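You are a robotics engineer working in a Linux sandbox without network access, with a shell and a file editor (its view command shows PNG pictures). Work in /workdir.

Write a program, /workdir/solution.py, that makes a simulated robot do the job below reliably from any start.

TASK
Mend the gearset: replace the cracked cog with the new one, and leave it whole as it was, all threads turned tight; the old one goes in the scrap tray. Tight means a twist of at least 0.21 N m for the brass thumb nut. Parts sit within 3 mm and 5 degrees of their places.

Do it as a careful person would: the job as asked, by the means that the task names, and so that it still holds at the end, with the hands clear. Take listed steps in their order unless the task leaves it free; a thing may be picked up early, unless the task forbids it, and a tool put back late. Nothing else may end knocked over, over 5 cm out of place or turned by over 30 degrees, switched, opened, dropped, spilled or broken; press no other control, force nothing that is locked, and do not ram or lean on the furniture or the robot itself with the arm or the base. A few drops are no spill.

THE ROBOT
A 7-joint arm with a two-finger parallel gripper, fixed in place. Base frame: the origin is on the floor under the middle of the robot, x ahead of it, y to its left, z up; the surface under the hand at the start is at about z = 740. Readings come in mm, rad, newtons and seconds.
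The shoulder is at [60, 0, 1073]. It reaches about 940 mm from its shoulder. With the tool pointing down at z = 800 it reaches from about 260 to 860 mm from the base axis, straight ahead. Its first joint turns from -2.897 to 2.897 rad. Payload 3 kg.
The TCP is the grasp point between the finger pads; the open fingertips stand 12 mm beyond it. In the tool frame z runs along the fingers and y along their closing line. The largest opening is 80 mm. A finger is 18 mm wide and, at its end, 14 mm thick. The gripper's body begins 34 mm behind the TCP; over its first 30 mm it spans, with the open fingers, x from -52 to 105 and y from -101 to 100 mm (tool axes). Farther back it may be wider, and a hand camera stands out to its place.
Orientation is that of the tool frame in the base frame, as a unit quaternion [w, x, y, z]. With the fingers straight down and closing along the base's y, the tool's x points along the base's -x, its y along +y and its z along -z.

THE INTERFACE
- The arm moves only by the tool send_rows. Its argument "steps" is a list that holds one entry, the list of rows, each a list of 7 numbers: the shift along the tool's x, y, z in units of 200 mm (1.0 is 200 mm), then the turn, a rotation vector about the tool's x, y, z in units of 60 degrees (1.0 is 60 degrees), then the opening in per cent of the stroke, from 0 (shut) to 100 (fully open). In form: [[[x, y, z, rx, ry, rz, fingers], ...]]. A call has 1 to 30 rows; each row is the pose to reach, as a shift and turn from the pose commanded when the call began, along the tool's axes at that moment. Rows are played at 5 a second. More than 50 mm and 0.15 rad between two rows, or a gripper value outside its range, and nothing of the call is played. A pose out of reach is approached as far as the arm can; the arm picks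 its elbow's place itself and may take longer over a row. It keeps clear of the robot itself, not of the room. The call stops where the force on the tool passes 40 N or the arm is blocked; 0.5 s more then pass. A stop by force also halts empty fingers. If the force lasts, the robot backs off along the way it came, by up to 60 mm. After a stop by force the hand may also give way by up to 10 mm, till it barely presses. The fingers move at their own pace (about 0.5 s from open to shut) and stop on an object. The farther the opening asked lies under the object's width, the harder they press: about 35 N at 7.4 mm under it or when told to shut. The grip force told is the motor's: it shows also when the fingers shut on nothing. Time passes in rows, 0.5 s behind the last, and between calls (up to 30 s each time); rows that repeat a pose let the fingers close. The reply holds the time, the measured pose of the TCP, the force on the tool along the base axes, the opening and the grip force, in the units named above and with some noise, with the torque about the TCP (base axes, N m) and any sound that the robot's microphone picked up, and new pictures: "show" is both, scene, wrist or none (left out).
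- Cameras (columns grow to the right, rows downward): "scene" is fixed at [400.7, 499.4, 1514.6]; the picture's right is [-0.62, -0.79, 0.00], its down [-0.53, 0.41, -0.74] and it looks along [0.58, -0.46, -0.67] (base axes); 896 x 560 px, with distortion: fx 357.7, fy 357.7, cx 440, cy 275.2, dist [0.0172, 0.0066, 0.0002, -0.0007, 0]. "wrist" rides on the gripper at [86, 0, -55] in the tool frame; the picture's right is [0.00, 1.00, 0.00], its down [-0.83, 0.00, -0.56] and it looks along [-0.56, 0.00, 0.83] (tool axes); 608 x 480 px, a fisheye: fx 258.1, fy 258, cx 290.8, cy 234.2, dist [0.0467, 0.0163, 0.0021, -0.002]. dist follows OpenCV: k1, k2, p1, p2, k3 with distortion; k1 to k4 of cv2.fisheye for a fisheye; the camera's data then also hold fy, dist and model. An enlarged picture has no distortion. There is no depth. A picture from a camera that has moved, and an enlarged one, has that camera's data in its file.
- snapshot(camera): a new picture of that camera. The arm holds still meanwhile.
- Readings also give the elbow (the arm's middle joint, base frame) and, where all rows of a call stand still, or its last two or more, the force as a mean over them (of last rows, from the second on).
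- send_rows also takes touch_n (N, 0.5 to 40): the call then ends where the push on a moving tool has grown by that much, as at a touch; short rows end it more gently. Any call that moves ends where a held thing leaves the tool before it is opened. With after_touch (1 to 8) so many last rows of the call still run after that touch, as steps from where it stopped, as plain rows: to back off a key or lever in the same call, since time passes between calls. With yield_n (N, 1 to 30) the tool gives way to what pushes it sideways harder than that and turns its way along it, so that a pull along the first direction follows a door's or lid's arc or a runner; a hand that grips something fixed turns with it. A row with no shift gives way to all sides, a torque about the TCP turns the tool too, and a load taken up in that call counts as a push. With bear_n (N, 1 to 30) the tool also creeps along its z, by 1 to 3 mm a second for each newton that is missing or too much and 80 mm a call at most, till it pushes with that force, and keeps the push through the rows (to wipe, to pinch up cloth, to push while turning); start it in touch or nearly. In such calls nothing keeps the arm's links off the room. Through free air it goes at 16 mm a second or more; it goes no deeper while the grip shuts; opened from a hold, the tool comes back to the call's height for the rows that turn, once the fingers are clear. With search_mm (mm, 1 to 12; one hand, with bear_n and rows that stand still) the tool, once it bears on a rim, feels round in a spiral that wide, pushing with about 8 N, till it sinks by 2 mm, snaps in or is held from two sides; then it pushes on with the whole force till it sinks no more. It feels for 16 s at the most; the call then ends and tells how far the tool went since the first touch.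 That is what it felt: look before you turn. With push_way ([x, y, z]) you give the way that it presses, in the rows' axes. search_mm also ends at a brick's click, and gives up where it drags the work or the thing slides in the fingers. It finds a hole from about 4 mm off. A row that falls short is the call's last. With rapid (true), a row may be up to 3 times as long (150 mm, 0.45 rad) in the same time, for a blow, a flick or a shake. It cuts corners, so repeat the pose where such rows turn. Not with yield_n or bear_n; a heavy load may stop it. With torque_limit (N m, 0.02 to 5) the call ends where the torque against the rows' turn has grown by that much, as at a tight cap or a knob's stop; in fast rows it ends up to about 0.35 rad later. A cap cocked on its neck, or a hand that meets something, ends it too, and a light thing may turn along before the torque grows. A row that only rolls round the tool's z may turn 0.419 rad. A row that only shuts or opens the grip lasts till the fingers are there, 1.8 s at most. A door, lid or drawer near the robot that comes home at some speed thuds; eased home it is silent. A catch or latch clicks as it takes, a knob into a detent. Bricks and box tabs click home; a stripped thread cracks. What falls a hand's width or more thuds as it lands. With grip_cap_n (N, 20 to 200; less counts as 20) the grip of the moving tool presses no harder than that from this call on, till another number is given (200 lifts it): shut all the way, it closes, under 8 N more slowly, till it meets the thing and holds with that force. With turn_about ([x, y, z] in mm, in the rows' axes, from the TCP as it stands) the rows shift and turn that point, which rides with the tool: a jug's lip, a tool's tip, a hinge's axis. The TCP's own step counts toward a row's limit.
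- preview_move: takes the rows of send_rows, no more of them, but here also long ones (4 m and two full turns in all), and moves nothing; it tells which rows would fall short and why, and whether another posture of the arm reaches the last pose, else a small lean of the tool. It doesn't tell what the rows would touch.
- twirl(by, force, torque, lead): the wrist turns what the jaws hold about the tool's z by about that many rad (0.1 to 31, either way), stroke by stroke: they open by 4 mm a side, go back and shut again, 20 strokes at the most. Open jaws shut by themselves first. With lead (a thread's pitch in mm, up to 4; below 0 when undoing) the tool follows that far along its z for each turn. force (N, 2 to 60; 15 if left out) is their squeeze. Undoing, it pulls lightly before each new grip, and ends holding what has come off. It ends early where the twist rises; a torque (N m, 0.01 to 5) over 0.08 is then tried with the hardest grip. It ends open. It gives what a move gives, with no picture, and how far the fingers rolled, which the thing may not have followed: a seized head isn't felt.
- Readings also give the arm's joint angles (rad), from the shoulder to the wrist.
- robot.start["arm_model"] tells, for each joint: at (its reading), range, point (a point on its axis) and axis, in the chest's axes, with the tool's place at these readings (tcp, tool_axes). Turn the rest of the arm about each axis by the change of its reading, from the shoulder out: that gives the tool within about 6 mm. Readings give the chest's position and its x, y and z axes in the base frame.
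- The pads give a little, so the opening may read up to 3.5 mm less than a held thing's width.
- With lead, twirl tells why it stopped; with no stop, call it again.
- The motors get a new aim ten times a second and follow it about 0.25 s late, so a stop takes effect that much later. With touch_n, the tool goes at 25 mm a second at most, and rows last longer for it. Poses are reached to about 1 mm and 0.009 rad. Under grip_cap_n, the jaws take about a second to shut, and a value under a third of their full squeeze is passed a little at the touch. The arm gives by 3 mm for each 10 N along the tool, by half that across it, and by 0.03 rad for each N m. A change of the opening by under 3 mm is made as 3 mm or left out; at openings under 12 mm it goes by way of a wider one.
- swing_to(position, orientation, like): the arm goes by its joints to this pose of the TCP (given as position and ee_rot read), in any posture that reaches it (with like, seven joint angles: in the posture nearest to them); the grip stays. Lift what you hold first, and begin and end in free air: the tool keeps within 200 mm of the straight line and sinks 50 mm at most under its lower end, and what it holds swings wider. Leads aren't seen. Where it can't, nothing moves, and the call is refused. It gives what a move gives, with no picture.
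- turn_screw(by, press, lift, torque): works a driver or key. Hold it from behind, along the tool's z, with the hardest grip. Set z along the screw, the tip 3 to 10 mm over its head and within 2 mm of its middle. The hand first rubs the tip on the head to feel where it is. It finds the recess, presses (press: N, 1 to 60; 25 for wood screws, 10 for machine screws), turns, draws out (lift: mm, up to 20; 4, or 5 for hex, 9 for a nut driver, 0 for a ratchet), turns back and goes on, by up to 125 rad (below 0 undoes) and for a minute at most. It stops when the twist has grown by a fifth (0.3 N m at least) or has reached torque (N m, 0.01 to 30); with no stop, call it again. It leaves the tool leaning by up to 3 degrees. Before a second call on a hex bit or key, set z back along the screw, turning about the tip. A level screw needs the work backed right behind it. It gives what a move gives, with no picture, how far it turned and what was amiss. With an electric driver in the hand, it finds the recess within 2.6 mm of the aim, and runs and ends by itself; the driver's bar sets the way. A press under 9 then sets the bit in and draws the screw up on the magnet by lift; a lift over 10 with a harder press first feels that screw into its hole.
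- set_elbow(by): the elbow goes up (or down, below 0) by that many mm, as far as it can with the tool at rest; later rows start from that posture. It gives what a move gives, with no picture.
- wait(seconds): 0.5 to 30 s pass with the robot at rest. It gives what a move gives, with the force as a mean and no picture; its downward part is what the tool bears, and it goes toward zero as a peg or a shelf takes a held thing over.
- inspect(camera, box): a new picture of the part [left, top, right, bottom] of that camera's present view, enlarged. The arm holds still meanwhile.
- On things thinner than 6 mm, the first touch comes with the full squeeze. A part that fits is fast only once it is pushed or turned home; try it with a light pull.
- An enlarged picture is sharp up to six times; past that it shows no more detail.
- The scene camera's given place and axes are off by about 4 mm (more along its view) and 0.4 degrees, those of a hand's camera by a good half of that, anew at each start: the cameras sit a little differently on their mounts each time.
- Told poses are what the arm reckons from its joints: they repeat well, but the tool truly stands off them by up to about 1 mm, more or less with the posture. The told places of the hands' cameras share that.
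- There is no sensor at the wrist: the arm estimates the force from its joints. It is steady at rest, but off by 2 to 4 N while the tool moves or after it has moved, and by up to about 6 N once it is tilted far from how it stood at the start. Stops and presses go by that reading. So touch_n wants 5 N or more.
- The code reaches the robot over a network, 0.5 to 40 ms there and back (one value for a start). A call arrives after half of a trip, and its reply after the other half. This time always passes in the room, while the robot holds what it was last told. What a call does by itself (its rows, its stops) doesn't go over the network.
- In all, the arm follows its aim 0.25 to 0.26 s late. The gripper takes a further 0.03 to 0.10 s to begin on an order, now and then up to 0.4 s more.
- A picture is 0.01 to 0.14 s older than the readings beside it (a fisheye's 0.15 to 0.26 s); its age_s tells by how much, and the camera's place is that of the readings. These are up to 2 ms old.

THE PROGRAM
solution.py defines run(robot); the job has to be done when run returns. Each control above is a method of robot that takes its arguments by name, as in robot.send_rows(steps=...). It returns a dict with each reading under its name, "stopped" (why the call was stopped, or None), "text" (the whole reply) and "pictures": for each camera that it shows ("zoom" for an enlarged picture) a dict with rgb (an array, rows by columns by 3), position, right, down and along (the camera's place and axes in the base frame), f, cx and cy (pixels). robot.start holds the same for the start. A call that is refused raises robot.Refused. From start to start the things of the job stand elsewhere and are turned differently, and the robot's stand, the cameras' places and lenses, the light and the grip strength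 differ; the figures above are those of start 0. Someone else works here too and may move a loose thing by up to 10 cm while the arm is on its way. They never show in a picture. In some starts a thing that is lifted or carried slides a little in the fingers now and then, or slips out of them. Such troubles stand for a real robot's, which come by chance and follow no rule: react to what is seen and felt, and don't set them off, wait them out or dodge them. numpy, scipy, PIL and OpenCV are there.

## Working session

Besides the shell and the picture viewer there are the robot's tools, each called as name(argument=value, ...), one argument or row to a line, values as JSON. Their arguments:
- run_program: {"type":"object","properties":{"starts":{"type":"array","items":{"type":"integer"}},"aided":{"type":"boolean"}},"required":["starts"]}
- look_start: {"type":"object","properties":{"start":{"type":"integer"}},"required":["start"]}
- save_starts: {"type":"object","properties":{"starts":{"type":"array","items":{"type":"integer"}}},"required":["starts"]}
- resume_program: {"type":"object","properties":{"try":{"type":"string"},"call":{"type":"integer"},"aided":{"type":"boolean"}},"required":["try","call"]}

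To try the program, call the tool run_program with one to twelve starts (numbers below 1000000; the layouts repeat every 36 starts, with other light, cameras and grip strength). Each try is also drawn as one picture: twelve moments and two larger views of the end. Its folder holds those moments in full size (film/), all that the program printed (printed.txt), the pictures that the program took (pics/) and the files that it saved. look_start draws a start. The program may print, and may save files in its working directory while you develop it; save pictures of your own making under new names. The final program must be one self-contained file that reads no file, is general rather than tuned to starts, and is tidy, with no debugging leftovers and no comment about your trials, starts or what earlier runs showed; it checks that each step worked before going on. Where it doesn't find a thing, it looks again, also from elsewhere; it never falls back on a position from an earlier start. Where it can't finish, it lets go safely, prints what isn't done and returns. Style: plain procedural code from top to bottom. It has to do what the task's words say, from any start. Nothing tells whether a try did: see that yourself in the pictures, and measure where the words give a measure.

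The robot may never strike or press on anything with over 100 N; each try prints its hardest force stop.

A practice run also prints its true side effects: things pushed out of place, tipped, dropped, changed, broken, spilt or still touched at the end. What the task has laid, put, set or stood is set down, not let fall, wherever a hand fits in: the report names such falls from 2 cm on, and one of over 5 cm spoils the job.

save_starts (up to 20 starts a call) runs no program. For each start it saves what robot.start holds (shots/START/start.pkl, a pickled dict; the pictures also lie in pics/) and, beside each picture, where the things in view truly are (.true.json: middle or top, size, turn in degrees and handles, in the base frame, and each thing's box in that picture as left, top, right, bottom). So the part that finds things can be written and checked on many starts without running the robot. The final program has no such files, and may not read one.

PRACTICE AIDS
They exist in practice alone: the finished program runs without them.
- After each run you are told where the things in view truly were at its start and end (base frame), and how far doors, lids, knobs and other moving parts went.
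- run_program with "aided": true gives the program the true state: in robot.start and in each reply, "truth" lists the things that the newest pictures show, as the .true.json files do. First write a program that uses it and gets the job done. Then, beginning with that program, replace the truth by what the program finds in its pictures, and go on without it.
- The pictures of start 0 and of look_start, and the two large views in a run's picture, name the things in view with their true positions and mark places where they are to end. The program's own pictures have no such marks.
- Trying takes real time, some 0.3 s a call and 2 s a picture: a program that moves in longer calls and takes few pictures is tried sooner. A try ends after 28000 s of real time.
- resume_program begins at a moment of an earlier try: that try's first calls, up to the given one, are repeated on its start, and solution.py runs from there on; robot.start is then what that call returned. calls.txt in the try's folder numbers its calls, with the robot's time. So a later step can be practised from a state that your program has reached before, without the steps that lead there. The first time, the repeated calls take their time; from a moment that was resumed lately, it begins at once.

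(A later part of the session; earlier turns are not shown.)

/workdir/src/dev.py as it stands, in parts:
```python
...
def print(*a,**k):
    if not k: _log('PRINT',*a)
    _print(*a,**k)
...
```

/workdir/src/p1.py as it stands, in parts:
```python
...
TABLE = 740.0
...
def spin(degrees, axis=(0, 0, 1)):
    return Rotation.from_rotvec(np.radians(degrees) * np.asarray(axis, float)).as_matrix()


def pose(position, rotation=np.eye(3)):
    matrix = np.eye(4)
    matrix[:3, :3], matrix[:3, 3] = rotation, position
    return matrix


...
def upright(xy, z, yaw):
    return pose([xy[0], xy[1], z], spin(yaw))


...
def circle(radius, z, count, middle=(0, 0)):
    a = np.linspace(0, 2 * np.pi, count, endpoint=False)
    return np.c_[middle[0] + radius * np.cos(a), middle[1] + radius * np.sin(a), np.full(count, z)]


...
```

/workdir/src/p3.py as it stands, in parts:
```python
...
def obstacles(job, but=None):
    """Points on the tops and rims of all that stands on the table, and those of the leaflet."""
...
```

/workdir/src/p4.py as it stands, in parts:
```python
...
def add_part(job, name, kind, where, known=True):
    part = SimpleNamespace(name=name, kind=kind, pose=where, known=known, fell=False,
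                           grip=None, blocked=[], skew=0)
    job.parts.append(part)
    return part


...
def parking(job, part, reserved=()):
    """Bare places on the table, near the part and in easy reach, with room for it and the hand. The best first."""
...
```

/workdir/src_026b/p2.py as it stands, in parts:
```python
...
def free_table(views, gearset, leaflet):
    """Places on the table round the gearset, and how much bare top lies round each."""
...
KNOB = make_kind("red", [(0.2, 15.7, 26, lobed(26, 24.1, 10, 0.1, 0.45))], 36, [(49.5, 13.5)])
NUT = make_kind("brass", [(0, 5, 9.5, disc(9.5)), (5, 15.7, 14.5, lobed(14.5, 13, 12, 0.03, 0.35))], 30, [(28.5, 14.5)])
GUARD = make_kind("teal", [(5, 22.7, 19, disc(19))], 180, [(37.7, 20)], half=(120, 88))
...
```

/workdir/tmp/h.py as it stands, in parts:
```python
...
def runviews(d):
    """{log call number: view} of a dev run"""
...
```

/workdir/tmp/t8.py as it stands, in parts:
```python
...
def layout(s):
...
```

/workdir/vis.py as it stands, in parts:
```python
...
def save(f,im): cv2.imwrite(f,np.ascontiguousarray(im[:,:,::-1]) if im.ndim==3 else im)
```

```bash
cd /workdir; cat src/p1.py src/p2.py
```

```text
"""Mend the planetary gearset: swap its cracked cog for the new one and close it again.

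Lengths are in mm and angles in degrees. A pose is a 4x4 matrix. The gearset's frame has its
origin on the floor under the sun shaft, x along the two studs and one cog on its -y side.
"""
from contextlib import suppress
from itertools import combinations, product
from types import SimpleNamespace

import cv2
import numpy as np
from scipy.ndimage import binary_fill_holes, distance_transform_edt
from scipy.optimize import least_squares
from scipy.spatial.distance import cdist
from scipy.spatial.transform import Rotation

TABLE = 740.0
PLATE = TABLE + 14
GEAR_TOP = TABLE + 30
GUARD_SEAT = TABLE + 50
NUT_SEAT = TABLE + 55
KNOB_SEAT = TABLE + 75
SHAFT_TOP = TABLE + 91
SCREWS = np.array([[109.8 * i, 79.9 * j, PLATE + 1.6] for i in (-1, 1) for j in (-1, 1)])
STUDS = np.array([[-104.0, 0.0], [104.0, 0.0]])
PINS = 44 * np.array([[np.cos(a), np.sin(a)] for a in np.radians([-90, 30, 150])])
STUD_TOP = TABLE + 65
PIN_TOP = TABLE + 45
PITCH = 1.25
TWIST = 0.33


class Trouble(Exception):
    """A step did not work out, and may be tried again."""


class Stuck(Exception):
    """The job cannot go on."""


# ---------------------------------------------------------------- geometry

def spin(degrees, axis=(0, 0, 1)):
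    return Rotation.from_rotvec(np.radians(degrees) * np.asarray(axis, float)).as_matrix()


def pose(position, rotation=np.eye(3)):
    matrix = np.eye(4)
    matrix[:3, :3], matrix[:3, 3] = rotation, position
    return matrix


def offset(change):
    """The pose made of three shifts and a rotation vector."""
    return pose(change[:3], Rotation.from_rotvec(np.radians(change[3:])).as_matrix())


def upright(xy, z, yaw):
    return pose([xy[0], xy[1], z], spin(yaw))


def turned(frame, degrees, axis=(0, 0, 1)):
    return frame @ pose([0, 0, 0], spin(degrees, axis))


def yaw_of(frame):
    return heading(frame[:2, 0])


def tilt_of(frame):
    return np.degrees(np.arccos(np.clip(frame[2, 2], -1, 1)))


def apart(frame, other):
    return np.linalg.norm(frame[:2, 3] - other[:2, 3])


def placed(frame, points):
    return np.asarray(points, float) @ frame[:3, :3].T + frame[:3, 3]


def heading(vector):
    return np.degrees(np.arctan2(vector[1], vector[0]))


def wrapped(angle, period=360):
    return (angle + period / 2) % period - period / 2


def circle(radius, z, count, middle=(0, 0)):
    a = np.linspace(0, 2 * np.pi, count, endpoint=False)
    return np.c_[middle[0] + radius * np.cos(a), middle[1] + radius * np.sin(a), np.full(count, z)]


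def border(half_x, half_y, z):
    corners = np.array([[half_x, half_y, z], [-half_x, half_y, z], [-half_x, -half_y, z], [half_x, -half_y, z]])
    return np.linspace(corners, np.roll(corners, 1, 0), half_x // 3, endpoint=False).reshape(-1, 3)


# ---------------------------------------------------------------- cameras

def make_view(picture, mount=np.eye(4), tool=None, width=None):
    """A picture with its camera's pose, corrected by the mount, and the hand as it then stood."""
    axes = np.array([picture["right"], picture["down"], picture["along"]], float).T
    told = pose(picture["position"], Rotation.from_matrix(axes).as_matrix())
    return SimpleNamespace(picture=picture, rgb=picture["rgb"], told=told, pose=told @ mount, tool=tool, width=width)


def lens_curve(picture):
    """Angles off the optical axis and the image radii, in focal lengths, that they fall on."""
    k = picture["dist"]
    if picture.get("model") == "fisheye":
        angle = np.linspace(0, 1.5, 600)
        return angle, angle * np.polyval([k[3], k[2], k[1], k[0], 1], angle ** 2)
    angle = np.linspace(0, 1.1, 600)
    return angle, np.tan(angle) * np.polyval([k[4], k[1], k[0], 1], np.tan(angle) ** 2)


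def project(view, points):
    p = view.picture
    x, y, z = np.moveaxis(placed(np.linalg.inv(view.pose), points), -1, 0)
    off = np.maximum(np.hypot(x, y), 1e-9)
    scale = np.interp(np.arctan2(off, z), *lens_curve(p)) / off
    return np.stack([p["cx"] + p["f"] * x * scale, p["cy"] + p["fy"] * y * scale], -1)


def rays(view, pixels):
    p = view.picture
    x, y = (pixels[..., 0] - p["cx"]) / p["f"], (pixels[..., 1] - p["cy"]) / p["fy"]
    off = np.maximum(np.hypot(x, y), 1e-9)
    angle = np.interp(off, *lens_curve(p)[::-1])
    return np.stack([x / off * np.sin(angle), y / off * np.sin(angle), np.cos(angle)], -1) @ view.pose[:3, :3].T


def on_level(view, pixels, z):
    way = rays(view, np.asarray(pixels, float))
    return view.pose[:3, 3] + way * ((z - view.pose[2, 3]) / np.minimum(way[..., 2:], -1e-3))


def sample(view, image, points):
    """The image's values where the points show; zero outside it."""
    at = project(view, points).astype(np.float32)
    rows = at.reshape(-1, at.shape[-2], 2)
    return cv2.remap(image, rows, None, cv2.INTER_LINEAR).reshape(at.shape[:-1] + image.shape[2:])


def level_grid(half_x, half_y, step, z):
    x, y = np.meshgrid(np.arange(-half_x, half_x + step / 2, step), np.arange(-half_y, half_y + step / 2, step))
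    return np.stack([x, y, np.full(x.shape, z)], -1)


def grey(view):
    return view.rgb.astype(np.float32).mean(2)


def colour_mask(view, colour, faint=False):
    """The pixels of a colour, out to where it has faded to half its strength."""
    r, g, b = np.moveaxis(cv2.GaussianBlur(view.rgb.astype(np.float32), (0, 0), 0.6), -1, 0)
    if colour == "red":
        strength = r - g
        mask = (strength > 0.22 * r + 5) & (np.abs(g - b) < 0.5 * strength)
    elif colour == "teal":
        strength = np.minimum(g, 1.15 * b) - r
        mask = (strength > (0.14 if faint else 0.27) * g + 4) & (b < 1.7 * g)
    else:
        strength = np.minimum(r, g) - b
        mask = (strength > 0.27 * r + 4) & (r > 0.9 * g)
    core = mask & (strength > 0.55 * cv2.dilate(strength * mask, np.ones((7, 7), np.uint8)))
    return mask & (cv2.morphologyEx(core.astype(np.uint8), cv2.MORPH_CLOSE, np.ones((5, 5), np.uint8)) > 0)


def dark_marks(view, size):
    """How much darker than its surroundings each pixel is, as a share of them."""
    image = cv2.GaussianBlur(grey(view), (0, 0), 0.7)
    around = cv2.morphologyEx(image, cv2.MORPH_CLOSE, np.ones((size, size), np.uint8))
    return (around - image) / (around + 20)


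def blobs(view, mask, z):
    """The middle and width of each patch of the mask, taken to be at height z."""
    count, _, stats, middles = cv2.connectedComponentsWithStats(mask.astype(np.uint8))
    found = []
    for i in range(1, count):
        if stats[i, cv2.CC_STAT_AREA] < 25:
            continue
        middle = on_level(view, middles[i], z)
        a, b, c = rays(view, middles[i] + np.array([[0, 0], [1, 0], [0, 1]]))
        area = stats[i, cv2.CC_STAT_AREA] * np.linalg.norm(np.cross(b - a, c - a))
        width = 2 * np.sqrt(area / np.pi) * np.linalg.norm(middle - view.pose[:3, 3])
        found.append((middle, width))
    return found


# ---------------------------------------------------------------- finding the gearset

def spot_gearset(view):
    """The gearset's rough pose: a red knob in a dark ring, between two nuts, over three cogs."""
    light = grey(view)
    teal, brass = (cv2.blur(colour_mask(view, c).astype(np.float32), (3, 3)) for c in ("teal", "brass"))
    dots = cv2.dilate(dark_marks(view, 7), np.ones((5, 5), np.uint8))
    nuts = np.vstack([circle(9, NUT_SEAT + 12, 8, stud) for stud in STUDS])
    cogs = np.vstack([circle(14, GEAR_TOP + 2, 8, pin) for pin in PINS])
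    corners = np.vstack([circle(12, PLATE, 8, screw) for screw in SCREWS])
    best, best_score = None, 1.3
    for middle, width in blobs(view, colour_mask(view, "red"), SHAFT_TOP - 7):
        if not 35 < width < 70:
            continue
        frames = [upright(middle, 0, yaw) for yaw in range(360)]

        def seen(image, points):
            return sample(view, image, np.array([placed(frame, points) for frame in frames]))

        ring = np.median(seen(light, circle(76, GEAR_TOP, 24)))
        plate = np.median(seen(light, corners), 1)
        score = (1 - (ring + 1) / (plate + 1) + seen(brass, nuts).mean(1) + seen(teal, cogs).mean(1)
                 + 2 * np.minimum(seen(dots, SCREWS), 0.25).mean(1))
        score = np.convolve(np.tile(score, 3), np.ones(5) / 5, "same")[360:720]
        if score.max() > best_score:
            best, best_score = frames[score.argmax()], score.max()
    return best


def gearset_marks(view, gearset, reach):
    """The base's screws and the shaft's top, each as its place in the gearset and its pixel."""
    marks = []
    for screw in SCREWS:
        grid = placed(gearset, screw + level_grid(reach + 8, reach + 8, 0.25, 0))
        patch = sample(view, grey(view), grid)
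        dot = cv2.GaussianBlur(patch, (0, 0), 4)[32:-32, 32:-32]
        around = cv2.GaussianBlur(patch, (0, 0), 12)[32:-32, 32:-32]
        depth = (around - dot) / (np.median(patch) + 1)
        if patch.min() > 0 and depth.max() > 0.1 and np.median(patch) > 110:
            at = np.unravel_index(depth.argmax(), depth.shape)
            marks.append((screw, project(view, grid[32:-32, 32:-32][at])))
    top = np.array([0, 0, SHAFT_TOP - 1.3])
    for middle, width in blobs(view, colour_mask(view, "brass"), top[2]):
        if 8 < width < 15 and np.linalg.norm(middle - placed(gearset, top)) < reach:
            marks.append((top, project(view, middle)))
    return marks


def calibrate(views, gearset):
    """Fit the gearset's pose and the hand camera's true seat to marks seen from several sides.
    Gives both, and the number of marks that agree with them."""
    x = np.r_[gearset[:2, 3], yaw_of(gearset), np.zeros(6)]

    def misses(x):
        frame, out = upright(x, 0, x[2]), []
        for view, seen in zip(views, marks):
            view.pose = view.told @ offset(x[3:])
            out += [(on_level(view, pixel, place[2]) - placed(frame, place))[:2] for place, pixel in seen]
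        return np.r_[np.ravel(out), x[3:] * [0.1, 0.1, 0.05, 0.8, 0.8, 0.8]]

    for reach, loss in ((11, "soft_l1"), (4, "cauchy")):
        marks = [gearset_marks(view, gearset, reach) for view in views]
        x = least_squares(misses, x, loss=loss, f_scale=0.5).x
        gearset, miss = upright(x, 0, x[2]), misses(x)[:-6]
    return gearset, offset(x[3:]), np.sum(np.linalg.norm(miss.reshape(-1, 2), axis=1) < 1)


# ---------------------------------------------------------------- the leaflet and the free table

LEAFLET_MARKS = (("red", [[152, 142, 0], [-100, 78, 0], [102, 48, 0], [192, 176, 0]]), ("teal", [[-151, 141, 0]]))
LEAFLET_SHEET = pose([0, 0, TABLE], spin(60, (1, 0, 0)))


def spot_leaflet(views, gearset):
    """The pose of the foot of the leaflet that stands by the gearset, from its coloured marks."""
    shifts = level_grid(140, 100, 4, 0).reshape(-1, 1, 3) + [0, 195, 0]
    images = [[cv2.GaussianBlur(colour_mask(view, colour).astype(np.float32), (0, 0), 2.5)
               for colour, _ in LEAFLET_MARKS] for view in views]
    best, best_score = None, 4.0
    for side in (gearset, turned(gearset, 180)):
        for yaw in range(-12, 13, 2):
            sheet = upright((0, 0), 0, yaw) @ LEAFLET_SHEET
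            seen = [np.hstack([sample(view, image, placed(side, placed(sheet, marks) + shifts))
                               for image, (_, marks) in zip(masks, LEAFLET_MARKS)])
                    for view, masks in zip(views, images)]
            score = np.sqrt(np.sum(seen, 0)).sum(1)
            if score.max() > best_score:
                best, best_score = side @ pose(shifts[score.argmax(), 0], spin(yaw)), score.max()
    return best


def behind_leaflet(leaflet, eye, points):
    """Whether the leaflet stands between the eye and each point."""
    if leaflet is None:
        return np.zeros(np.shape(points)[:-1], bool)
    into = np.linalg.inv(leaflet @ LEAFLET_SHEET)
    eye, points = placed(into, eye), placed(into, points)
    share = eye[2] / (eye[2] - points[..., 2:] + 1e-9)
    x, y, _ = np.moveaxis(eye + (points - eye) * share, -1, 0)
    return (share[..., 0] > 0) & (share[..., 0] < 1) & (np.abs(x) < 220) & (np.abs(y - 150) < 165)


def behind_hand(view, way):
    """Whether the gripper's own body or fingers hide what lies along each ray."""
    eye, way = placed(np.linalg.inv(view.tool), view.pose[:3, 3]), way @ view.tool[:3, :3]
    hidden = way[..., 2] < -0.4 * way[..., 0]
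    for face in (11, 0, -11):
        reach = (face - eye[0]) / np.minimum(way[..., 0], -1e-6)
        side, z = np.abs(eye[1] + reach * way[..., 1]) - view.width / 2, eye[2] + reach * way[..., 2]
        hidden |= (side > -1.5) & (side < 19 + np.maximum(0, 10 - z) * 0.7) & (z < 14.5)
    return hidden


def free_table(views, gearset, leaflet):
    """Places on the table round the gearset, and how much bare top lies round each."""
    step = 8
    local = level_grid(600, 520, step, TABLE)
    grid = placed(gearset, local)
    near = (np.abs(local[..., 0]) < 260) & (np.abs(local[..., 1]) < 200)
    on_plate = (np.abs(local[..., 0]) < 135) & (np.abs(local[..., 1]) < 105)
    bare = np.zeros(near.shape, bool)
    for view in views:
        eye = view.pose[:3, 3]
        colour = sample(view, cv2.blur(view.rgb.astype(np.float32), (3, 3)), grid)
        shown = (colour.min(2) > 20) & ~behind_hand(view, grid - eye) & ~behind_leaflet(leaflet, eye, grid)
        if (shown & near & ~on_plate).sum() < 100:
            continue
        shade = np.log(colour + 5) - np.log(np.median(colour[shown & near & ~on_plate], 0) + 5)
        light = shade.mean(2)
        edge = cv2.morphologyEx(shade, cv2.MORPH_GRADIENT, np.ones((3, 3), np.uint8)).max(2) > 0.1
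        plain = shown & ~on_plate & ~edge & (np.ptp(shade, axis=2) < 0.11) & (light > -0.45) & (light < 0.25)
        _, labels = cv2.connectedComponents(plain.astype(np.uint8), connectivity=4)
        bare |= plain & np.isin(labels, labels[plain & near])
    if leaflet is not None:
        x, y, _ = np.moveaxis(placed(np.linalg.inv(leaflet), grid), -1, 0)
        bare &= (np.abs(x) > 215) | (np.abs(y - 95) > 105)
    return grid.reshape(-1, 3), step * distance_transform_edt(np.pad(bare, 1))[1:-1, 1:-1].ravel()


# ---------------------------------------------------------------- the parts' outlines

def disc(radius):
    return lambda x, y: np.hypot(x, y) - radius


def lobed(tip, root, count, crest, foot):
    def outline(x, y):
        phase = np.abs(wrapped(np.arctan2(y, x) * count / (2 * np.pi), 1))
        return np.hypot(x, y) - np.interp(phase, [crest, foot], [tip, root])
    return outline


def oblong(half_x, half_y):
    return lambda x, y: np.maximum(np.abs(x) - half_x, np.abs(y) - half_y)


def make_kind(colour, tiers, period, grips=(), half=None):
    """A kind of part. Its frame lies in the middle of its underside, and each tier is (from z, to z,
    radius, outline). It looks the same again after a turn by the period. A grip is (width, z); the
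    first is for the standing part and the last for the lying one."""
    radius, height = max(tier[2] for tier in tiers), tiers[-1][1]
    return SimpleNamespace(colour=colour, tiers=tiers, period=period, grips=grips, radius=radius, height=height,
                           half=half or (radius, radius), span=np.hypot(radius, height / 2))


TEETH = (0.5, 15.8, 24, lobed(24, 18.6, 18, 0.08, 0.3))
COG = make_kind("teal", [TEETH, (16, 31.5, 12, disc(12))], 20, [(23.3, 30), (47, 14.5)])
SUN = make_kind("brass", [TEETH, (16, 36, 13, disc(13)), (36, 61, 9.5, disc(9.5)), (61, 77, 6, disc(6))], 20)
KNOB = make_kind("red", [(0.2, 15.7, 26, lobed(26, 24.1, 10, 0.1, 0.45))], 36, [(49.5, 13.5)])
NUT = make_kind("brass", [(0, 5, 9.5, disc(9.5)), (5, 15.7, 14.5, lobed(14.5, 13, 12, 0.03, 0.35))], 30, [(28.5, 14.5)])
GUARD = make_kind("teal", [(5, 22.7, 19, disc(19))], 180, [(37.7, 20)], half=(120, 88))
BASE = make_kind("grey", [(0, 14, 160, oblong(127, 97)), (14, 30, 86, disc(86))], 180, half=(127, 97))
TRAY = make_kind("red", [(0, 30, 78, oblong(58.5, 48.5))], 180, half=(60, 50))


def lowest(kind, where):
    """The height of the part's lowest point."""
    rims = [(z, radius) for low, high, radius, _ in kind.tiers for z in (low, high)]
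    rims += [(0, kind.half[1])] if kind is GUARD else []
    return where[2, 3] + min(z * where[2, 2] - radius * np.hypot(*where[2, :2]) for z, radius in rims)


def outline_gap(kind, where, eye, way, smooth=False):
    """How far each ray passes outside the part, or its smooth hull; below zero where it meets it."""
    eye, way = placed(np.linalg.inv(where), eye), way @ where[:3, :3]
    climb = np.copysign(np.maximum(np.abs(way[:, 2]), 1e-6), way[:, 2])
    nearest = way @ ([0, 0, kind.height / 2] - eye)
    gaps = []
    for low, high, radius, outline in kind.tiers:
        outline = disc(0.96 * radius) if smooth else outline
        ends = np.clip((np.array([[low], [high]]) - eye[2]) / climb, nearest - kind.span - 5, nearest + kind.span + 5)
        reach = np.linspace(*ends, 9)
        gaps.append(outline(eye[0] + reach * way[:, 0], eye[1] + reach * way[:, 1]).min(0))
    return np.min(gaps, 0)


def pixel_rays(view):
    return rays(view, np.moveaxis(np.indices(view.rgb.shape[:2])[::-1], 0, -1))


def own_colour(kind, view, others, faint=False):
    """Where the view shows the kind's colour, and where other known parts account for that."""
    mask = colour_mask(view, kind.colour, faint)
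    way = pixel_rays(view)[mask]
    taken = np.zeros_like(mask)
    for other in others:
        if other.kind.colour == kind.colour:
            taken[mask] |= outline_gap(other.kind, other.pose, view.pose[:3, 3], way) < 2.5
    return mask, taken


def under_base(where, eye, way, distance):
    """Whether each ray meets the gearset's plate or ring before it has gone the distance."""
    hidden = np.zeros(way.shape[:-1], bool)
    eye, way = placed(np.linalg.inv(where), eye), way @ where[:3, :3]
    for _, top, _, outline in BASE.tiers:
        reach = (top - eye[2]) / np.minimum(way[..., 2], -1e-6)
        hidden |= (reach < distance) & (outline(eye[0] + reach * way[..., 0], eye[1] + reach * way[..., 1]) < 1)
    return hidden


def part_pixels(kind, view, where, others, held):
    """The rays round a part that tell something about it, and whether each shows its colour."""
    mask, taken = own_colour(kind, view, others, faint=True)
    way = pixel_rays(view)
    middle = placed(where, [0, 0, kind.height / 2]) - view.pose[:3, 3]
    telling = (np.linalg.norm(np.cross(way, middle), axis=2) < kind.span + 12) & (way @ middle > 0)
    telling &= cv2.erode(view.rgb.max(2), np.ones((3, 3), np.uint8)) > 3
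    if not held:
        telling &= ~taken & ~behind_hand(view, way)
    elif kind is COG:
        hub = SimpleNamespace(**{**vars(COG), "tiers": COG.tiers[1:]})
        telling[telling] = (~behind_hand(view, way[telling])
                            | (outline_gap(hub, where, view.pose[:3, 3], way[telling]) < -1))
    if kind is NUT:
        glare = (view.rgb[..., :2] > 0.95 * view.rgb[..., :2].max((0, 1))).all(2)
        telling &= mask | (cv2.dilate(glare.astype(np.uint8), np.ones((3, 3), np.uint8)) == 0)
    for colour in {"red", "teal", "brass"} - {kind.colour}:
        telling &= mask | (cv2.dilate(colour_mask(view, colour).astype(np.uint8), np.ones((7, 7), np.uint8)) == 0)
    for other in others:
        if other.kind is BASE:
            telling &= mask | ~under_base(other.pose, view.pose[:3, 3], way, np.linalg.norm(middle))
    keep = np.random.default_rng(0).permutation(int(telling.sum()))[:9000]
    return view.pose[:3, 3], way[telling][keep], binary_fill_holes(mask)[telling][keep]


def fit_part(kind, views, guess, freedom, others=(), held=False):
    """Move a part's outline onto its colour in the views. The freedom says how far it may have
    shifted along and tipped about the base's axes, and turned about its own.
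    Gives its pose and the share of it that agrees with the views."""
    freedom = np.array(freedom, float)
    steps = np.eye(6)[freedom > 0] * [0.2, 0.2, 0.2, 0.6, 0.6, 0.6]
    middle = pose(placed(guess, [0, 0, kind.height / 2]))
    pixels = [part_pixels(kind, view, guess, others, held) for view in views]
    colour = np.concatenate([shown for _, _, shown in pixels])
    if colour.sum() < 30:
        return guess, 0.0

    def moved(x):
        return turned(middle @ offset(np.r_[x[:5], 0]) @ np.linalg.inv(middle) @ guess, x[5])

    def gaps(x, some, smooth=False):
        return np.concatenate([outline_gap(kind, moved(x), eye, way[use], smooth)
                               for (eye, way, _), use in zip(pixels, some)])

    x, every = np.zeros(6), [np.ones(len(way), bool) for _, way, _ in pixels]
    may_tip = freedom[3] > 0 and kind is not TRAY
    for soft in (4.0, 2.0, 1.5, 0.6) if may_tip else (4.0, 2.0, 1.0, 0.6):
        smooth = may_tip and soft >= 2
        if freedom[5] >= kind.period / 2 and soft > 1 and not smooth:
            turns = [np.r_[x[:5], turn * kind.period] for turn in np.linspace(-0.5, 0.5, 12, endpoint=False)]
            x = min(turns, key=lambda x: np.sum((gaps(x, every) < 0) != colour))
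        edge = [np.abs(outline_gap(kind, moved(x), eye, way, smooth)) < 4 * soft for eye, way, _ in pixels]
        shown = colour[np.concatenate(edge)]

        def misfit(x):
            inside = 0.5 - 0.5 * np.tanh(gaps(x, edge, smooth) / soft)
            return np.r_[(inside - shown) / 2, x / np.maximum(freedom, 1e-3)]

        for _ in range(3):
            miss = misfit(x)
            slopes = np.stack([misfit(x + step / 2) - misfit(x - step / 2) for step in steps], 1)
            x = x - np.linalg.lstsq(slopes, miss, rcond=None)[0] @ steps
    gap = gaps(x, every)
    return moved(x), np.sum((gap < 0) & colour) / max(np.sum((gap < 0) | (colour & (gap < 5))), 1)


def turn_guard_to_ears(view, where):
    """Turn the guard's pose till the faint edges of its two clear ears fit the view."""
    arc = np.radians(np.linspace(-75, 75, 9))
    flank = np.linspace([90, 20.8], [106, 16.7], 10)
    out = np.vstack([[[0.25, 0.97]] * 10, [[0.25, -0.97]] * 10, np.c_[np.cos(arc), np.sin(arc)]])
    edge = np.vstack([flank, flank * [1, -1], STUDS[1] + 16.7 * out[20:]])
    light = np.log(cv2.GaussianBlur(grey(view), (0, 0), 0.8) + 10)
    light[behind_hand(view, pixel_rays(view)) | (view.rgb.max(2) < 20)] = np.nan
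    frames = [where @ pose([0, 0, 2.5], spin(turn)) for turn in np.arange(-90, 90, 0.1)]

    def along(ring):
        ring = np.c_[np.vstack([ring, -ring]), np.zeros(2 * len(ring))]
        return sample(view, light, np.array([placed(frame, ring) for frame in frames]))

    step = np.nan_to_num(along(edge + 1.5 * out) - along(edge - 1.5 * out))
    score = np.where(step < -0.12, 0.04, np.clip(step, -0.05, 0.08)).mean(1)
    top = np.roll(score, 900 - score.argmax())[880:921]
    weight = np.maximum(top - 0.6 * top.max(), 1e-9)
    turn = 0.1 * (score.argmax() + weight @ np.arange(-20, 21) / weight.sum()) - 90
    return turned(where, turn), score.max() > 0.022
```

```bash
cd /workdir; ls runs | tail -12; cat tmp/lg.sh; cat tmp/t8.py; cat tmp/x6.py; grep -n "PRINT" runs/032_start160/log.txt; tail -30 runs/032_start160/log.txt | cut -c1-220
```

```text
031_start135
031_start138
031_start139
031_start145
032_start146
032_start150
032_start152
032_start160
032_start163
032_start171
032_start174
032_start178
#!/bin/bash
# lg.sh run from to [width] [nfit]: compact log (runs of fit lines collapsed to the last nfit)
sed -n "$2,$3p" /workdir/runs/$1/log.txt | grep -v "snapshot$" | sed 's/F \[[^]]*\] Mz[-0-9.]*//; s/dev\[[^]]*\]//; s/arm[-0-9]*\/[-0-9]*//; s/q\[[^]]*\]//; s/stopped in row//; s/  */ /g' | grep -v "views_round>travel" | awk -v K=${5:-1} '/^ fit/{b[n++]=$0;next}{for(i=(n>K?n-K:0);i<n;i++)print b[i];n=0;print}END{for(i=(n>K?n-K:0);i<n;i++)print b[i]}' | cut -c1-${4:-140}
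# offline reach check of all layouts from truth
exec(open('/workdir/tmp/h.py').read())
import ast
def layout(s):
    T=things(s); by=lambda n:[t for t in T if t['name']==n]
    g=by('ring gear')[0]; job=SimpleNamespace(gearset=upright(g['centre'],0,g['yaw']),parts=[],held=None,leaflet=None,width=80,opening=80)
    l=by('leaflet')
    if l: job.leaflet=upright(l[0]['centre'],0,l[0]['yaw'])@pose([0,-96.5,0])
    add_part(job, "sun gear", SUN, seat(job, (0, 0), PLATE))
    job.cogs = [add_part(job, "cog", COG, seat(job, pin, PLATE)) for pin in PINS]
    job.nuts = [add_part(job, "nut", NUT, seat(job, stud, NUT_SEAT)) for stud in STUDS]
    c=[t for t in by('cog') if t['centre'][2]<760]; tr=by('scrap tray')
    job.new_cog=add_part(job,'new cog',COG,upright(c[0]['centre'],TABLE,0)) if c else None
    job.tray=add_part(job,'tray',TRAY,upright(tr[0]['centre'],TABLE,tr[0]['yaw'])) if tr else None
    job.state=level_state(job.gearset[:3,3],900,bearing(job.gearset[:3,3])); job.tool=tool_pose(job.state)
    return job
def arm_room(job,st):
    e=np.zeros((0,3)); low,tall=obstacles(job); return clearance((e,tall),st,40)
if __name__=='__main__':
  for s in range(36):
    job=layout(s); out=[]
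    for p in job.nuts+[job.cogs[0],job.new_cog]:
        if p is None: out.append('?'); continue
        try:
            st,_=plan_grasp(job,p); out.append(f"{p.name[:3]} r{np.linalg.norm(st[:2]-SHOULDER[:2]):.0f} L{lean_of(tool_pose(st)):.0f} {arm_room(job,st):.0f}")
        except Stuck: out.append(p.name+' STUCK')
        if p.kind is NUT: job.parts.remove(p) if False else None
    print(s,job.gearset[:2,3],round(yaw_of(job.gearset)),job.leaflet is not None,' | '.join(out))


# ---- stress: let parts fall at random moments of a carry
import random as _rnd
_play=play
_drops=[0]
def play(job, states, **how):
    if job.held and not how and len(states)>2 and _drops[0]<9 and _R.random()<1-(1-_rate(job))**len(states) \
            and lowest(job.held.kind,job.held.pose)>TABLE-1 and not any(fr.name in('unscrew','work_down') for fr in _tb.extract_stack()):
        k=_R.randrange(2,min(len(states),20)); _drops[0]+=1
        rows=[]
        for i,state in enumerate(states[:k+2]):
            step=np.linalg.inv(job.tool)@tool_pose(state); turn=np.degrees(Rotation.from_matrix(step[:3,:3]).as_rotvec())
            rows.append([float(v) for v in (*step[:3,3]/200,*turn/60,(job.held.grip+5)/0.8 if i>=k-1 else 0)])
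        r=job.robot.send_rows(steps=[rows]); r=dict(r); r['stopped']='the held thing left the tool'
        note(job,r)
    return _play(job,states,**how)
_run4=_run
def _run(robot):
    global _R,print
    _R=_rnd.Random(int(sum(robot.start['joint angles'])*1e5)+int(robot.start['pictures']['scene']['rgb'].sum()))
    print=lambda *a: (_log('PRINT',*a), None if a[0].startswith('Again') and 'left the fingers' in a[0] else _print(*a))
    _run4(robot); _print('drops',_drops[0])
_count={}
def _rate(job):
    k=(job.held.name,job.old_cog is job.held if hasattr(job,'old_cog') else 0,getattr(job,'old_cog',None) is None)
    near=apart(job.held.pose,job.gearset)<200
    return 0.0 if job.held.kind in (NUT,KNOB) else (0.09 if near else 0.04)*(_count.get(k,0)<2)
_note6=note
def note(job,reply):
    h=job.held
    try: return _note6(job,reply)
    except Trouble:
        k=(h.name,job.old_cog is h if hasattr(job,'old_cog') else 0,getattr(job,'old_cog',None) is None); _count[k]=_count.get(k,0)+1; raise
def screw_on(job,*a): raise Stuck('enough')
91:PRINT Again: the guard left the fingers.
115:PRINT Again: the guard left the fingers.
186:PRINT Again: the cracked cog left the fingers.
235:PRINT Again: the cracked cog left the fingers.
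286:PRINT Stopped: there is no room to put the cracked cog down. Not done: put the cracked cog in the scrap tray; fit the new cog; put the guard back; tighten the first nut; tighten the second nut; press the knob on.
    fit COG x3 [261.1 712.2 774.7] tilt87/-45 yaw40.6 a=0.83 1.6s err[ 5.4 -2.1  0.6] dyaw2.6 tilt115
    fit COG x3 [257.1 700.  774.3] tilt84/-1 yaw41.2 a=0.83 1.8s err[ 6.  -3.3  1.1] dyaw3.2 tilt115
    fit COG x3 [262.8 692.9 777.4] tilt95/45 yaw-49.4 a=0.88 1.5s err[7.  1.2 1. ] dyaw-7.4 tilt115
    fit COG x3 [270.1 691.2 774.1] tilt73/83 yaw7.4 a=0.87 1.3s err[5.  3.4 3.8] dyaw9.4 tilt115
    fit COG x3 [278.  695.1 780.2] tilt110/142 yaw60.0 a=0.86 1.5s err[-0.8  1.3 -0.4] dyaw2.0 tilt115
    fit COG x3 [282.5 701.1 776.2] tilt85/-179 yaw-83.4 a=0.84 1.3s err[-0.4 -2.3  2.6] dyaw-1.4 tilt115
    fit COG x3 [278.9 709.7 774. ] tilt78/-140 yaw1.4 a=0.84 1.5s err[-0.1 -3.5  2.3] dyaw3.4 tilt115
    fit COG x3 [272.  712.8 783.7] tilt115/-89 yaw2.0 a=0.82 1.3s err[ 5.3 -4.7  2. ] dyaw4.0 tilt115
    fit COG x3 [260.3 710.3 785.8] tilt124/-47 yaw75.8 a=0.81 1.5s err[ 2.3 -2.4  1.9] dyaw-2.2 tilt115
    fit COG x3 [259.  699.  785.4] tilt121/8 yaw177.8 a=0.83 1.4s err[ 5.7 -2.1  2.2] dyaw-0.2 tilt115
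    fit COG x3 [262.6 692.5 781.8] tilt107/40 yaw-62.8 a=0.85 1.6s err[ 7.2 -0.6  2. ] dyaw-0.8 tilt115
    fit COG x3 [273.1 696.1 786. ] tilt154/112 yaw10.1 a=0.86 1.3s err[ 3.5 -0.4 -3.3] dyaw-7.9 tilt115
    fit COG x3 [279.2 696.9 784.2] tilt125/154 yaw79.0 a=0.89 1.5s err[ 0.5 -0.4 -0. ] dyaw1.0 tilt115
    fit COG x3 [281.5 700.9 785.8] tilt128/175 yaw-150.1 a=0.91 1.9s err[ 2.  -0.9  0.8] dyaw-8.1 tilt115
    fit COG x3 [278.8 704.  787. ] tilt149/-157 yaw-74.4 a=0.87 1.9s err[ 4.1 -2.2 -1.7] dyaw7.6 tilt115
    fit COG x3 [281.  700.6 784.9] tilt126/171 yaw-150.7 a=0.91 1.9s err[ 1.2 -0.5  0.5] dyaw-8.7 tilt115
    fit COG x3 [280.7 700.1 783.9] tilt122/169 yaw73.7 a=0.93 1.7s err[ 0.4 -0.3  0.4] dyaw-4.3 tilt115
    fit COG x3 [277.9 701.2 787.1] tilt153/-180 yaw21.3 a=0.89 2.2s err[ 3.5 -1.9 -2.1] dyaw3.3 tilt115
#225 t871 reach_for>travel 22  [278.2 709.2 861.5  -2.5 -12.3  70.3] F [-1.6  0.2 -1.2] Mz-0.03 w63.0 q[1.6,0.9,-0.3] dev[6.0, 32.0] arm134/130 
#226 t874 reach_for>travel 14  [267.7 702.4 832.6  -4.  -19.6 -11. ] F [-2.6  1.6 -0.7] Mz-0.02 w63.0 q[1.8,1.0,-0.6] dev[15.0, 72.0] arm108/107 
#227 t875 take>reach_for 2  [269.7 702.8 812.7  -3.7 -19.8 -11.1] F [-1.8  0.3  0.1] Mz0.10 w63.0 q[1.8,1.0,-0.6] dev[15.0, 72.0] arm97/98 
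#228 t878 reach_for>lower 13 {'touch_n': 7} [268.8 702.1 784.4  -4.  -19.6 -11. ] F [-1.1  1.2  1.4] Mz0.02 w63.0 q[1.8,1.1,-0.6] dev[17.0, 72.0] arm83/87 
#229 t880 hold>set_fingers 1  [268.6 702.2 784.2  -3.8 -19.7 -11.1] F [-1.3  0.7  2.8] Mz0.02 w46.8 g43 q[1.8,1.1,-0.6] dev[17.0, 72.0] arm83/87 
#230 t882 take>lift 9  [268.3 702.3 833.1  -3.8 -19.5 -11. ] F [-1.3  0.6 -1.3] Mz0.15 w46.8 g43 q[1.8,1.0,-0.6] dev[17.0, 74.0] arm107/108 
PRINT Stopped: there is no room to put the cracked cog down. Not done: put the cracked cog in the scrap tray; fit the new cog; put the guard back; tighten the first nut; tighten the second nut; press the knob on.
#231 t889 give_up>lower 22 {'touch_n': 7} [267.9 703.  784.   -3.7 -19.6 -11. ] F [-1.   0.2  0. ] Mz0.03 w46.8 g42 q[1.8,1.1,-0.6] dev[17.0, 74.0] arm83/87 stopped in row 22: the force on the tool changed by as much as 
#232 t890 let_go>set_fingers 1  [268.9 702.6 784.   -3.7 -19.6 -11. ] F [-1.1  0.  -0.7] Mz0.06 w60.8 q[1.8,1.1,-0.6] dev[18.0, 74.0] arm83/87 
#233 t891 give_up>let_go 3  [268.1 702.2 833.4  -3.7 -19.6 -11. ] F [-0.9  0.1 -0.9] Mz0.22 w60.8 q[1.8,1.0,-0.6] dev[16.0, 72.0] arm108/107 
#234 t892 back_off>set_fingers 1  [268.2 702.1 833.3  -3.7 -19.6 -11. ] F [-0.6  0.2 -1. ] Mz0.20 w72.8 q[1.8,1.0,-0.6] dev[15.0, 72.0] arm108/107 
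#235 t893 give_up>back_off 3  [268.5 702.3 876.1  -3.7 -19.6 -11. ] F [-1.2  1.3 -0.2] Mz0.03 w72.8 q[1.8,0.9,-0.6] dev[14.0, 69.0] arm132/129 
```

```bash
cd /workdir; grep -n "PRINT" runs/032_start178/log.txt; grep -n "fit COG" runs/032_start178/log.txt | tail -8 | cut -c1-200; ls runs/032_start178 runs/032_start178/pics | head -30; ls runs/032_start178/pics | tail -8
```

```text
88:PRINT Again: the guard left the fingers.
113:PRINT Again: the guard left the fingers.
160:PRINT Again: the cracked cog left the fingers.
181:PRINT Again: the hand cannot get at the cracked cog.
227:PRINT Again: the hand cannot get at the cracked cog.
274:PRINT Again: the hand cannot get at the cracked cog.
295:PRINT Again: the hand cannot get at the cracked cog.
341:PRINT Again: the hand cannot get at the cracked cog.
388:PRINT Again: the hand cannot get at the cracked cog.
409:PRINT Again: the hand cannot get at the cracked cog.
455:PRINT Again: the hand cannot get at the cracked cog.
502:PRINT Again: the hand cannot get at the cracked cog.
505:PRINT Stopped: a step went wrong too often. Not done: put the cracked cog in the scrap tray; fit the new cog; put the guard back; tighten the first nut; tighten the second nut; press the knob on.
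494:    fit COG x3 [455.  609.9 791.2] tilt127/48 yaw169.0 a=0.78 1.3s err[-2.5  4.3  6.5] dyaw-1.0 tilt139
495:    fit COG x3 [462.3 606.2 787.2] tilt120/81 yaw-70.4 a=0.82 1.3s err[-1.6  5.   4.3] dyaw-0.4 tilt139
496:    fit COG x3 [468.8 617.7 787.6] tilt158/169 yaw-16.3 a=0.84 1.3s err[-3.   3.7 -2.3] dyaw-6.3 tilt139
497:    fit COG x3 [475.9 620.6 785. ] tilt118/-170 yaw95.7 a=0.83 1.3s err[-4.   3.   2.5] dyaw5.7 tilt139
498:    fit COG x3 [470.6 624.6 785.6] tilt130/-136 yaw165.2 a=0.83 1.3s err[-4.3  1.2  0.3] dyaw-4.8 tilt139
499:    fit COG x3 [462.  622.9 786. ] tilt144/-69 yaw-90.6 a=0.95 1.1s err[-0.7 -0.8 -2. ] dyaw-0.6 tilt139
500:    fit COG x3 [459.1 623.9 782.9] tilt121/-49 yaw22.8 a=0.91 1.1s err[ 2.1 -1.4 -0.4] dyaw-7.2 tilt139
501:    fit COG x3 [461.9 624.4 786.4] tilt139/-66 yaw-112.4 a=0.96 1.2s err[ 0.1 -0.3 -0.6] dyaw-2.4 tilt139
runs/032_start178:
calls.txt
film
film.png
log.txt
pics
printed.txt
solution.py

runs/032_start178/pics:
000_scene.json
000_scene.png
000_wrist.json
000_wrist.png
004_wrist.json
004_wrist.png
009_wrist.json
009_wrist.png
014_wrist.json
014_wrist.png
018_wrist.json
018_wrist.png
021_wrist.json
021_wrist.png
025_wrist.json
025_wrist.png
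029_wrist.json
029_wrist.png
032_wrist.json
032_wrist.png
330_wrist.json
330_wrist.png
333_wrist.json
333_wrist.png
337_wrist.json
337_wrist.png
340_wrist.json
340_wrist.png
```

```bash
cd /workdir; python3 - <<'E'
from PIL import Image
import glob
fs=sorted(glob.glob('runs/032_start178/pics/*wrist.png'))[-3:]
ims=[Image.open(f).convert('RGB') for f in fs]
W=sum(i.width for i in ims); m=Image.new('RGB',(W,480)); x=0
for i in ims: m.paste(i,(x,0)); x+=i.width
m.save('tmp/m178.png')
E
```

```text
(no output)
```

View /workdir/tmp/m178.png

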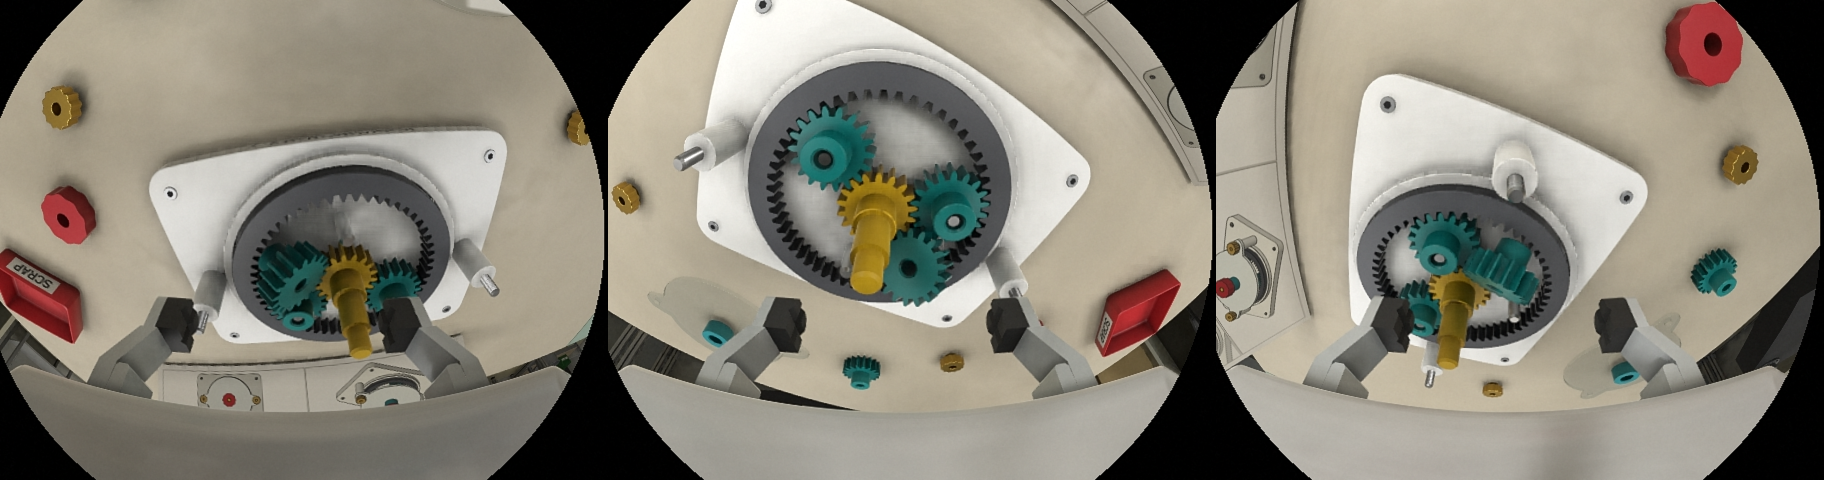

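```bash
cd /workdir; cat tmp/h.py; cat tmp/sub.py; grep -n "cal \|LEAF" runs/032_start160/log.txt | head; grep -n "let_go>set_f" runs/032_start160/log.txt | cut -c1-110; grep "fit TRAY" runs/032_start160/log.txt | tail -2 | cut -c1-100;  grep "fit COG x4" runs/032_start160/log.txt | head -2 | cut -c1-100; grep "fit GUARD" runs/032_start160/log.txt | tail -1 | cut -c1-100; grep "ears" runs/032_start160/log.txt | tail -1; ls runs/032_start160/pics | head -24 | grep png
```

```text
import sys,glob,json,pickle,time,warnings,re; sys.path.insert(0,'/workdir')
import vis
from vis import load,gtruth,save
for f in sorted(glob.glob('/workdir/src/p[0-9].py')): exec(compile(open(f).read(),f,'exec'))
np.set_printoptions(precision=2,suppress=True,linewidth=200)
DS=(0,1,3,5,8,10,13,16,17,21,22,27)
def wr(s): return sorted(glob.glob(f'/workdir/runs/012_start{s}/pics/*_wrist.png'))
def things(s):
    out={}
    for c in ('scene','wrist'):
        for t in json.load(open(f'/workdir/shots/{s%36}/pics/000_{c}.true.json'))['things']:
            if 'centre' in t: out[(t['name'],tuple(t['centre']))]=t
    return list(out.values())
CAMT=pose([86,0,-55],np.array([[0,1,0],[-0.829,0,-0.559],[-0.559,0,0.829]]).T)
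def mv(f,mount=np.eye(4),width=80):
    v=make_view(load(f),mount); v.tool=v.told@np.linalg.inv(CAMT); v.width=width; return v
def runviews(d):
    """{log call number: view} of a dev run"""
    L=open(f'/workdir/runs/{d}/log.txt').read().split('\n'); fs=sorted(glob.glob(f'/workdir/runs/{d}/pics/*_wrist.png'),key=lambda f:int(f.split('/')[-1].split('_')[0]))[1:]
    mount=np.eye(4)
    for l in L:
        if l.startswith('    cal'):
            g=re.findall(r'\[([^\]]*)\]',l); mount=offset(np.r_[[float(x) for x in g[1].split()],[float(x) for x in g[2].split(',')]])
    out={}; w=80; k=0
    for l in L:
        m=re.search(r' w([\d.]+)',l)
        if l.startswith('#') and m: w=float(m.group(1))
        if l.startswith('#') and l.split()[1]=='snapshot' and k<len(fs):
            out[int(l.split()[0][1:])]=(fs[k],mount,w); k+=1
    return lambda n: mv(*out[n]),out
def overlay(kind,v,where,size=300,plain=False):
    H,W=v.rgb.shape[:2]; c=project(v,placed(where,[0,0,kind.height/2])); d=np.linalg.norm(where[:3,3]-v.pose[:3,3]); r=(np.hypot(kind.radius,kind.height/2)+12)/d*v.picture['f']*1.1
    uv=np.stack(np.meshgrid(np.linspace(c[0]-r,c[0]+r,size),np.linspace(c[1]-r,c[1]+r,size)),-1)
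    im=cv2.remap(v.rgb,uv.astype(np.float32),None,cv2.INTER_CUBIC); way=rays(v,uv)
    if plain: return im
    g=(outline_gap(kind,where,v.pose[:3,3],way.reshape(-1,3))<0).reshape(size,size).astype(np.uint8)
    m=cv2.remap(colour_mask(v,kind.colour).astype(np.uint8),uv.astype(np.float32),None,cv2.INTER_NEAREST)
    k=np.ones((2,2),np.uint8)
    im[cv2.morphologyEx(m,cv2.MORPH_GRADIENT,k)>0]=(255,255,0)
    im[cv2.morphologyEx(behind_hand(v,way).astype(np.uint8),cv2.MORPH_GRADIENT,k)>0]=(0,255,0)
    im[cv2.morphologyEx(g,cv2.MORPH_GRADIENT,k)>0]=(0,0,255)
    return im
def tile(ims,cols):
    ims=ims+[ims[0]*0]*(-len(ims)%cols); return np.vstack([np.hstack(ims[i:i+cols]) for i in range(0,len(ims),cols)])
def sub(f,a,b,n=1):
    f='/workdir/src/'+f+'.py'
    s=open(f).read(); assert s.count(a)>=1,(f,a)
    if n==1: assert s.count(a)==1,(f,a,s.count(a))
    open(f,'w').write(s.replace(a,b))
def redef(f,name,new):
    import re
    f='/workdir/src/'+f+'.py'
    s=open(f).read(); i=s.index('def '+name+'('); m=re.search(r'\n\n\n(?=\S)',s[i:]); j=i+m.start()+1 if m else len(s)
    new=new.strip('\n')
    open(f,'w').write(s[:i]+new+'\n'+s[j:] if new else s[:i]+s[j:].lstrip('\n'))
4:    LEAFLET [286.0, 436.0, 873.0] -179.0 0
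23:    cal [294.2 665.2] -179.92 [-0.5  1.6  1.9] [0.06, 0.22, 0.0] 18
39:#42 t71 let_go>set_fingers 1  [-114.1  673.2  754.1    0.3    0.1   44.4] F [0.  0.2 0.9] Mz0.04 w63.6 q[1.
61:#64 t316 let_go>set_fingers 1  [ 70.1 785.5 756.2  -0.1  -0.1 239.1] F [-0.6 -0.5  0. ] Mz0.03 w42.8 q[1.4,
82:#85 t558 let_go>set_fingers 1  [-33.4 753.1 756.4  -0.1  -0.1 262. ] F [-0.9 -0.6  0.2] Mz0.02 w42.6 q[1.3,
167:#168 t711 let_go>set_fingers 1  [-89.2 449.1 759.4   0.1  -0.1  93.2] F [ 0.  -0.4 -0.3] Mz-0.07 w51.8 q[1
288:#232 t890 let_go>set_fingers 1  [268.9 702.6 784.   -3.7 -19.6 -11. ] F [-1.1  0.  -0.7] Mz0.06 w60.8 q[1.
    fit TRAY x4 [ 64.  637.3 742. ] tilt0/0 yaw-147.8 a=0.96 1.0s err[-1.   0.3  2. ] dyaw0.2 tilt0
    fit TRAY x4 [ 63.9 637.3 742. ] tilt0/0 yaw-147.8 a=0.96 0.9s err[-1.1  0.3  2. ] dyaw0.2 tilt0
    fit COG x4 [562.2 548.  735.6] tilt0/0 yaw-179.9 a=0.76 0.8s err[ 0.2  0.  -4.4] dyaw2.1 tilt0
    fit GUARD x1 [-89.6 450.5 740. ] tilt0/0 yaw-176.8 a=0.93 0.2s err[-0.6  0.5  0.5] dyaw0.2 tilt0
    ears -176.82 -> -176.63 True
000_scene.png
000_wrist.png
005_wrist.png
009_wrist.png
014_wrist.png
018_wrist.png
021_wrist.png
025_wrist.png
029_wrist.png
032_wrist.png
036_wrist.png
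048_wrist.png
```

```bash
cd /workdir; cat > tmp/t16.py <<'E'
exec(open('/workdir/tmp/t8.py').read().split("if __name__")[0])
V,out=runviews('032_start160'); ks=sorted(out); high=[V(k) for k in ks[:4]] if False else None
print(ks[:12])
job=layout(16)
job.gearset=upright([294.2,665.2],0,-179.92)
hv=[V(k) for k in ks[1:5]]
job.spots,job.room=free_table(hv,job.gearset,job.leaflet)
job.parts=[p for p in job.parts if p.kind is not NUT]
job.guard=add_part(job,'guard',GUARD,upright([-89.6,450.5],TABLE,-176.6))
add_part(job,'knob',KNOB,upright([-114,673],TABLE,0)); add_part(job,'nut',NUT,upright([70,785],TABLE,0)); add_part(job,'nut',NUT,upright([-33,753],TABLE,0))
cog=job.cogs[0]; cog.pose=pose([280.7,700.1,833],spin(122,spin(169+90)[:,0])); job.held=cog
import matplotlib; matplotlib.use('Agg'); import matplotlib.pyplot as plt
plt.figure(figsize=(10,8)); k=job.room>0; plt.scatter(*job.spots[k,:2].T,c=job.room[k],s=12); low,tall=obstacles(job); plt.plot(*low[:,:2].T,'r.',ms=2); plt.plot(*tall[:,:2].T,'k.',ms=2)
for r in (330,550,785): c=circle(r,0,100,(60,0)); plt.plot(*c[:,:2].T,'b-')
plt.axis('equal'); plt.xlim(-400,900); plt.ylim(100,1100); plt.savefig('/workdir/tmp/p16.png')
try: print(parking(job,cog))
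except Stuck as e: print(e)
E
python3 tmp/t16.py
```

```text
[4, 8, 12, 15, 18, 21, 24, 27, 30, 39, 45, 61]Traceback (most recent call last):
  File "/workdir/tmp/t16.py", line 12, in <module>
    import matplotlib; matplotlib.use('Agg'); import matplotlib.pyplot as plt
    ^^^^^^^^^^^^^^^^^
ModuleNotFoundError: No module named 'matplotlib'
```

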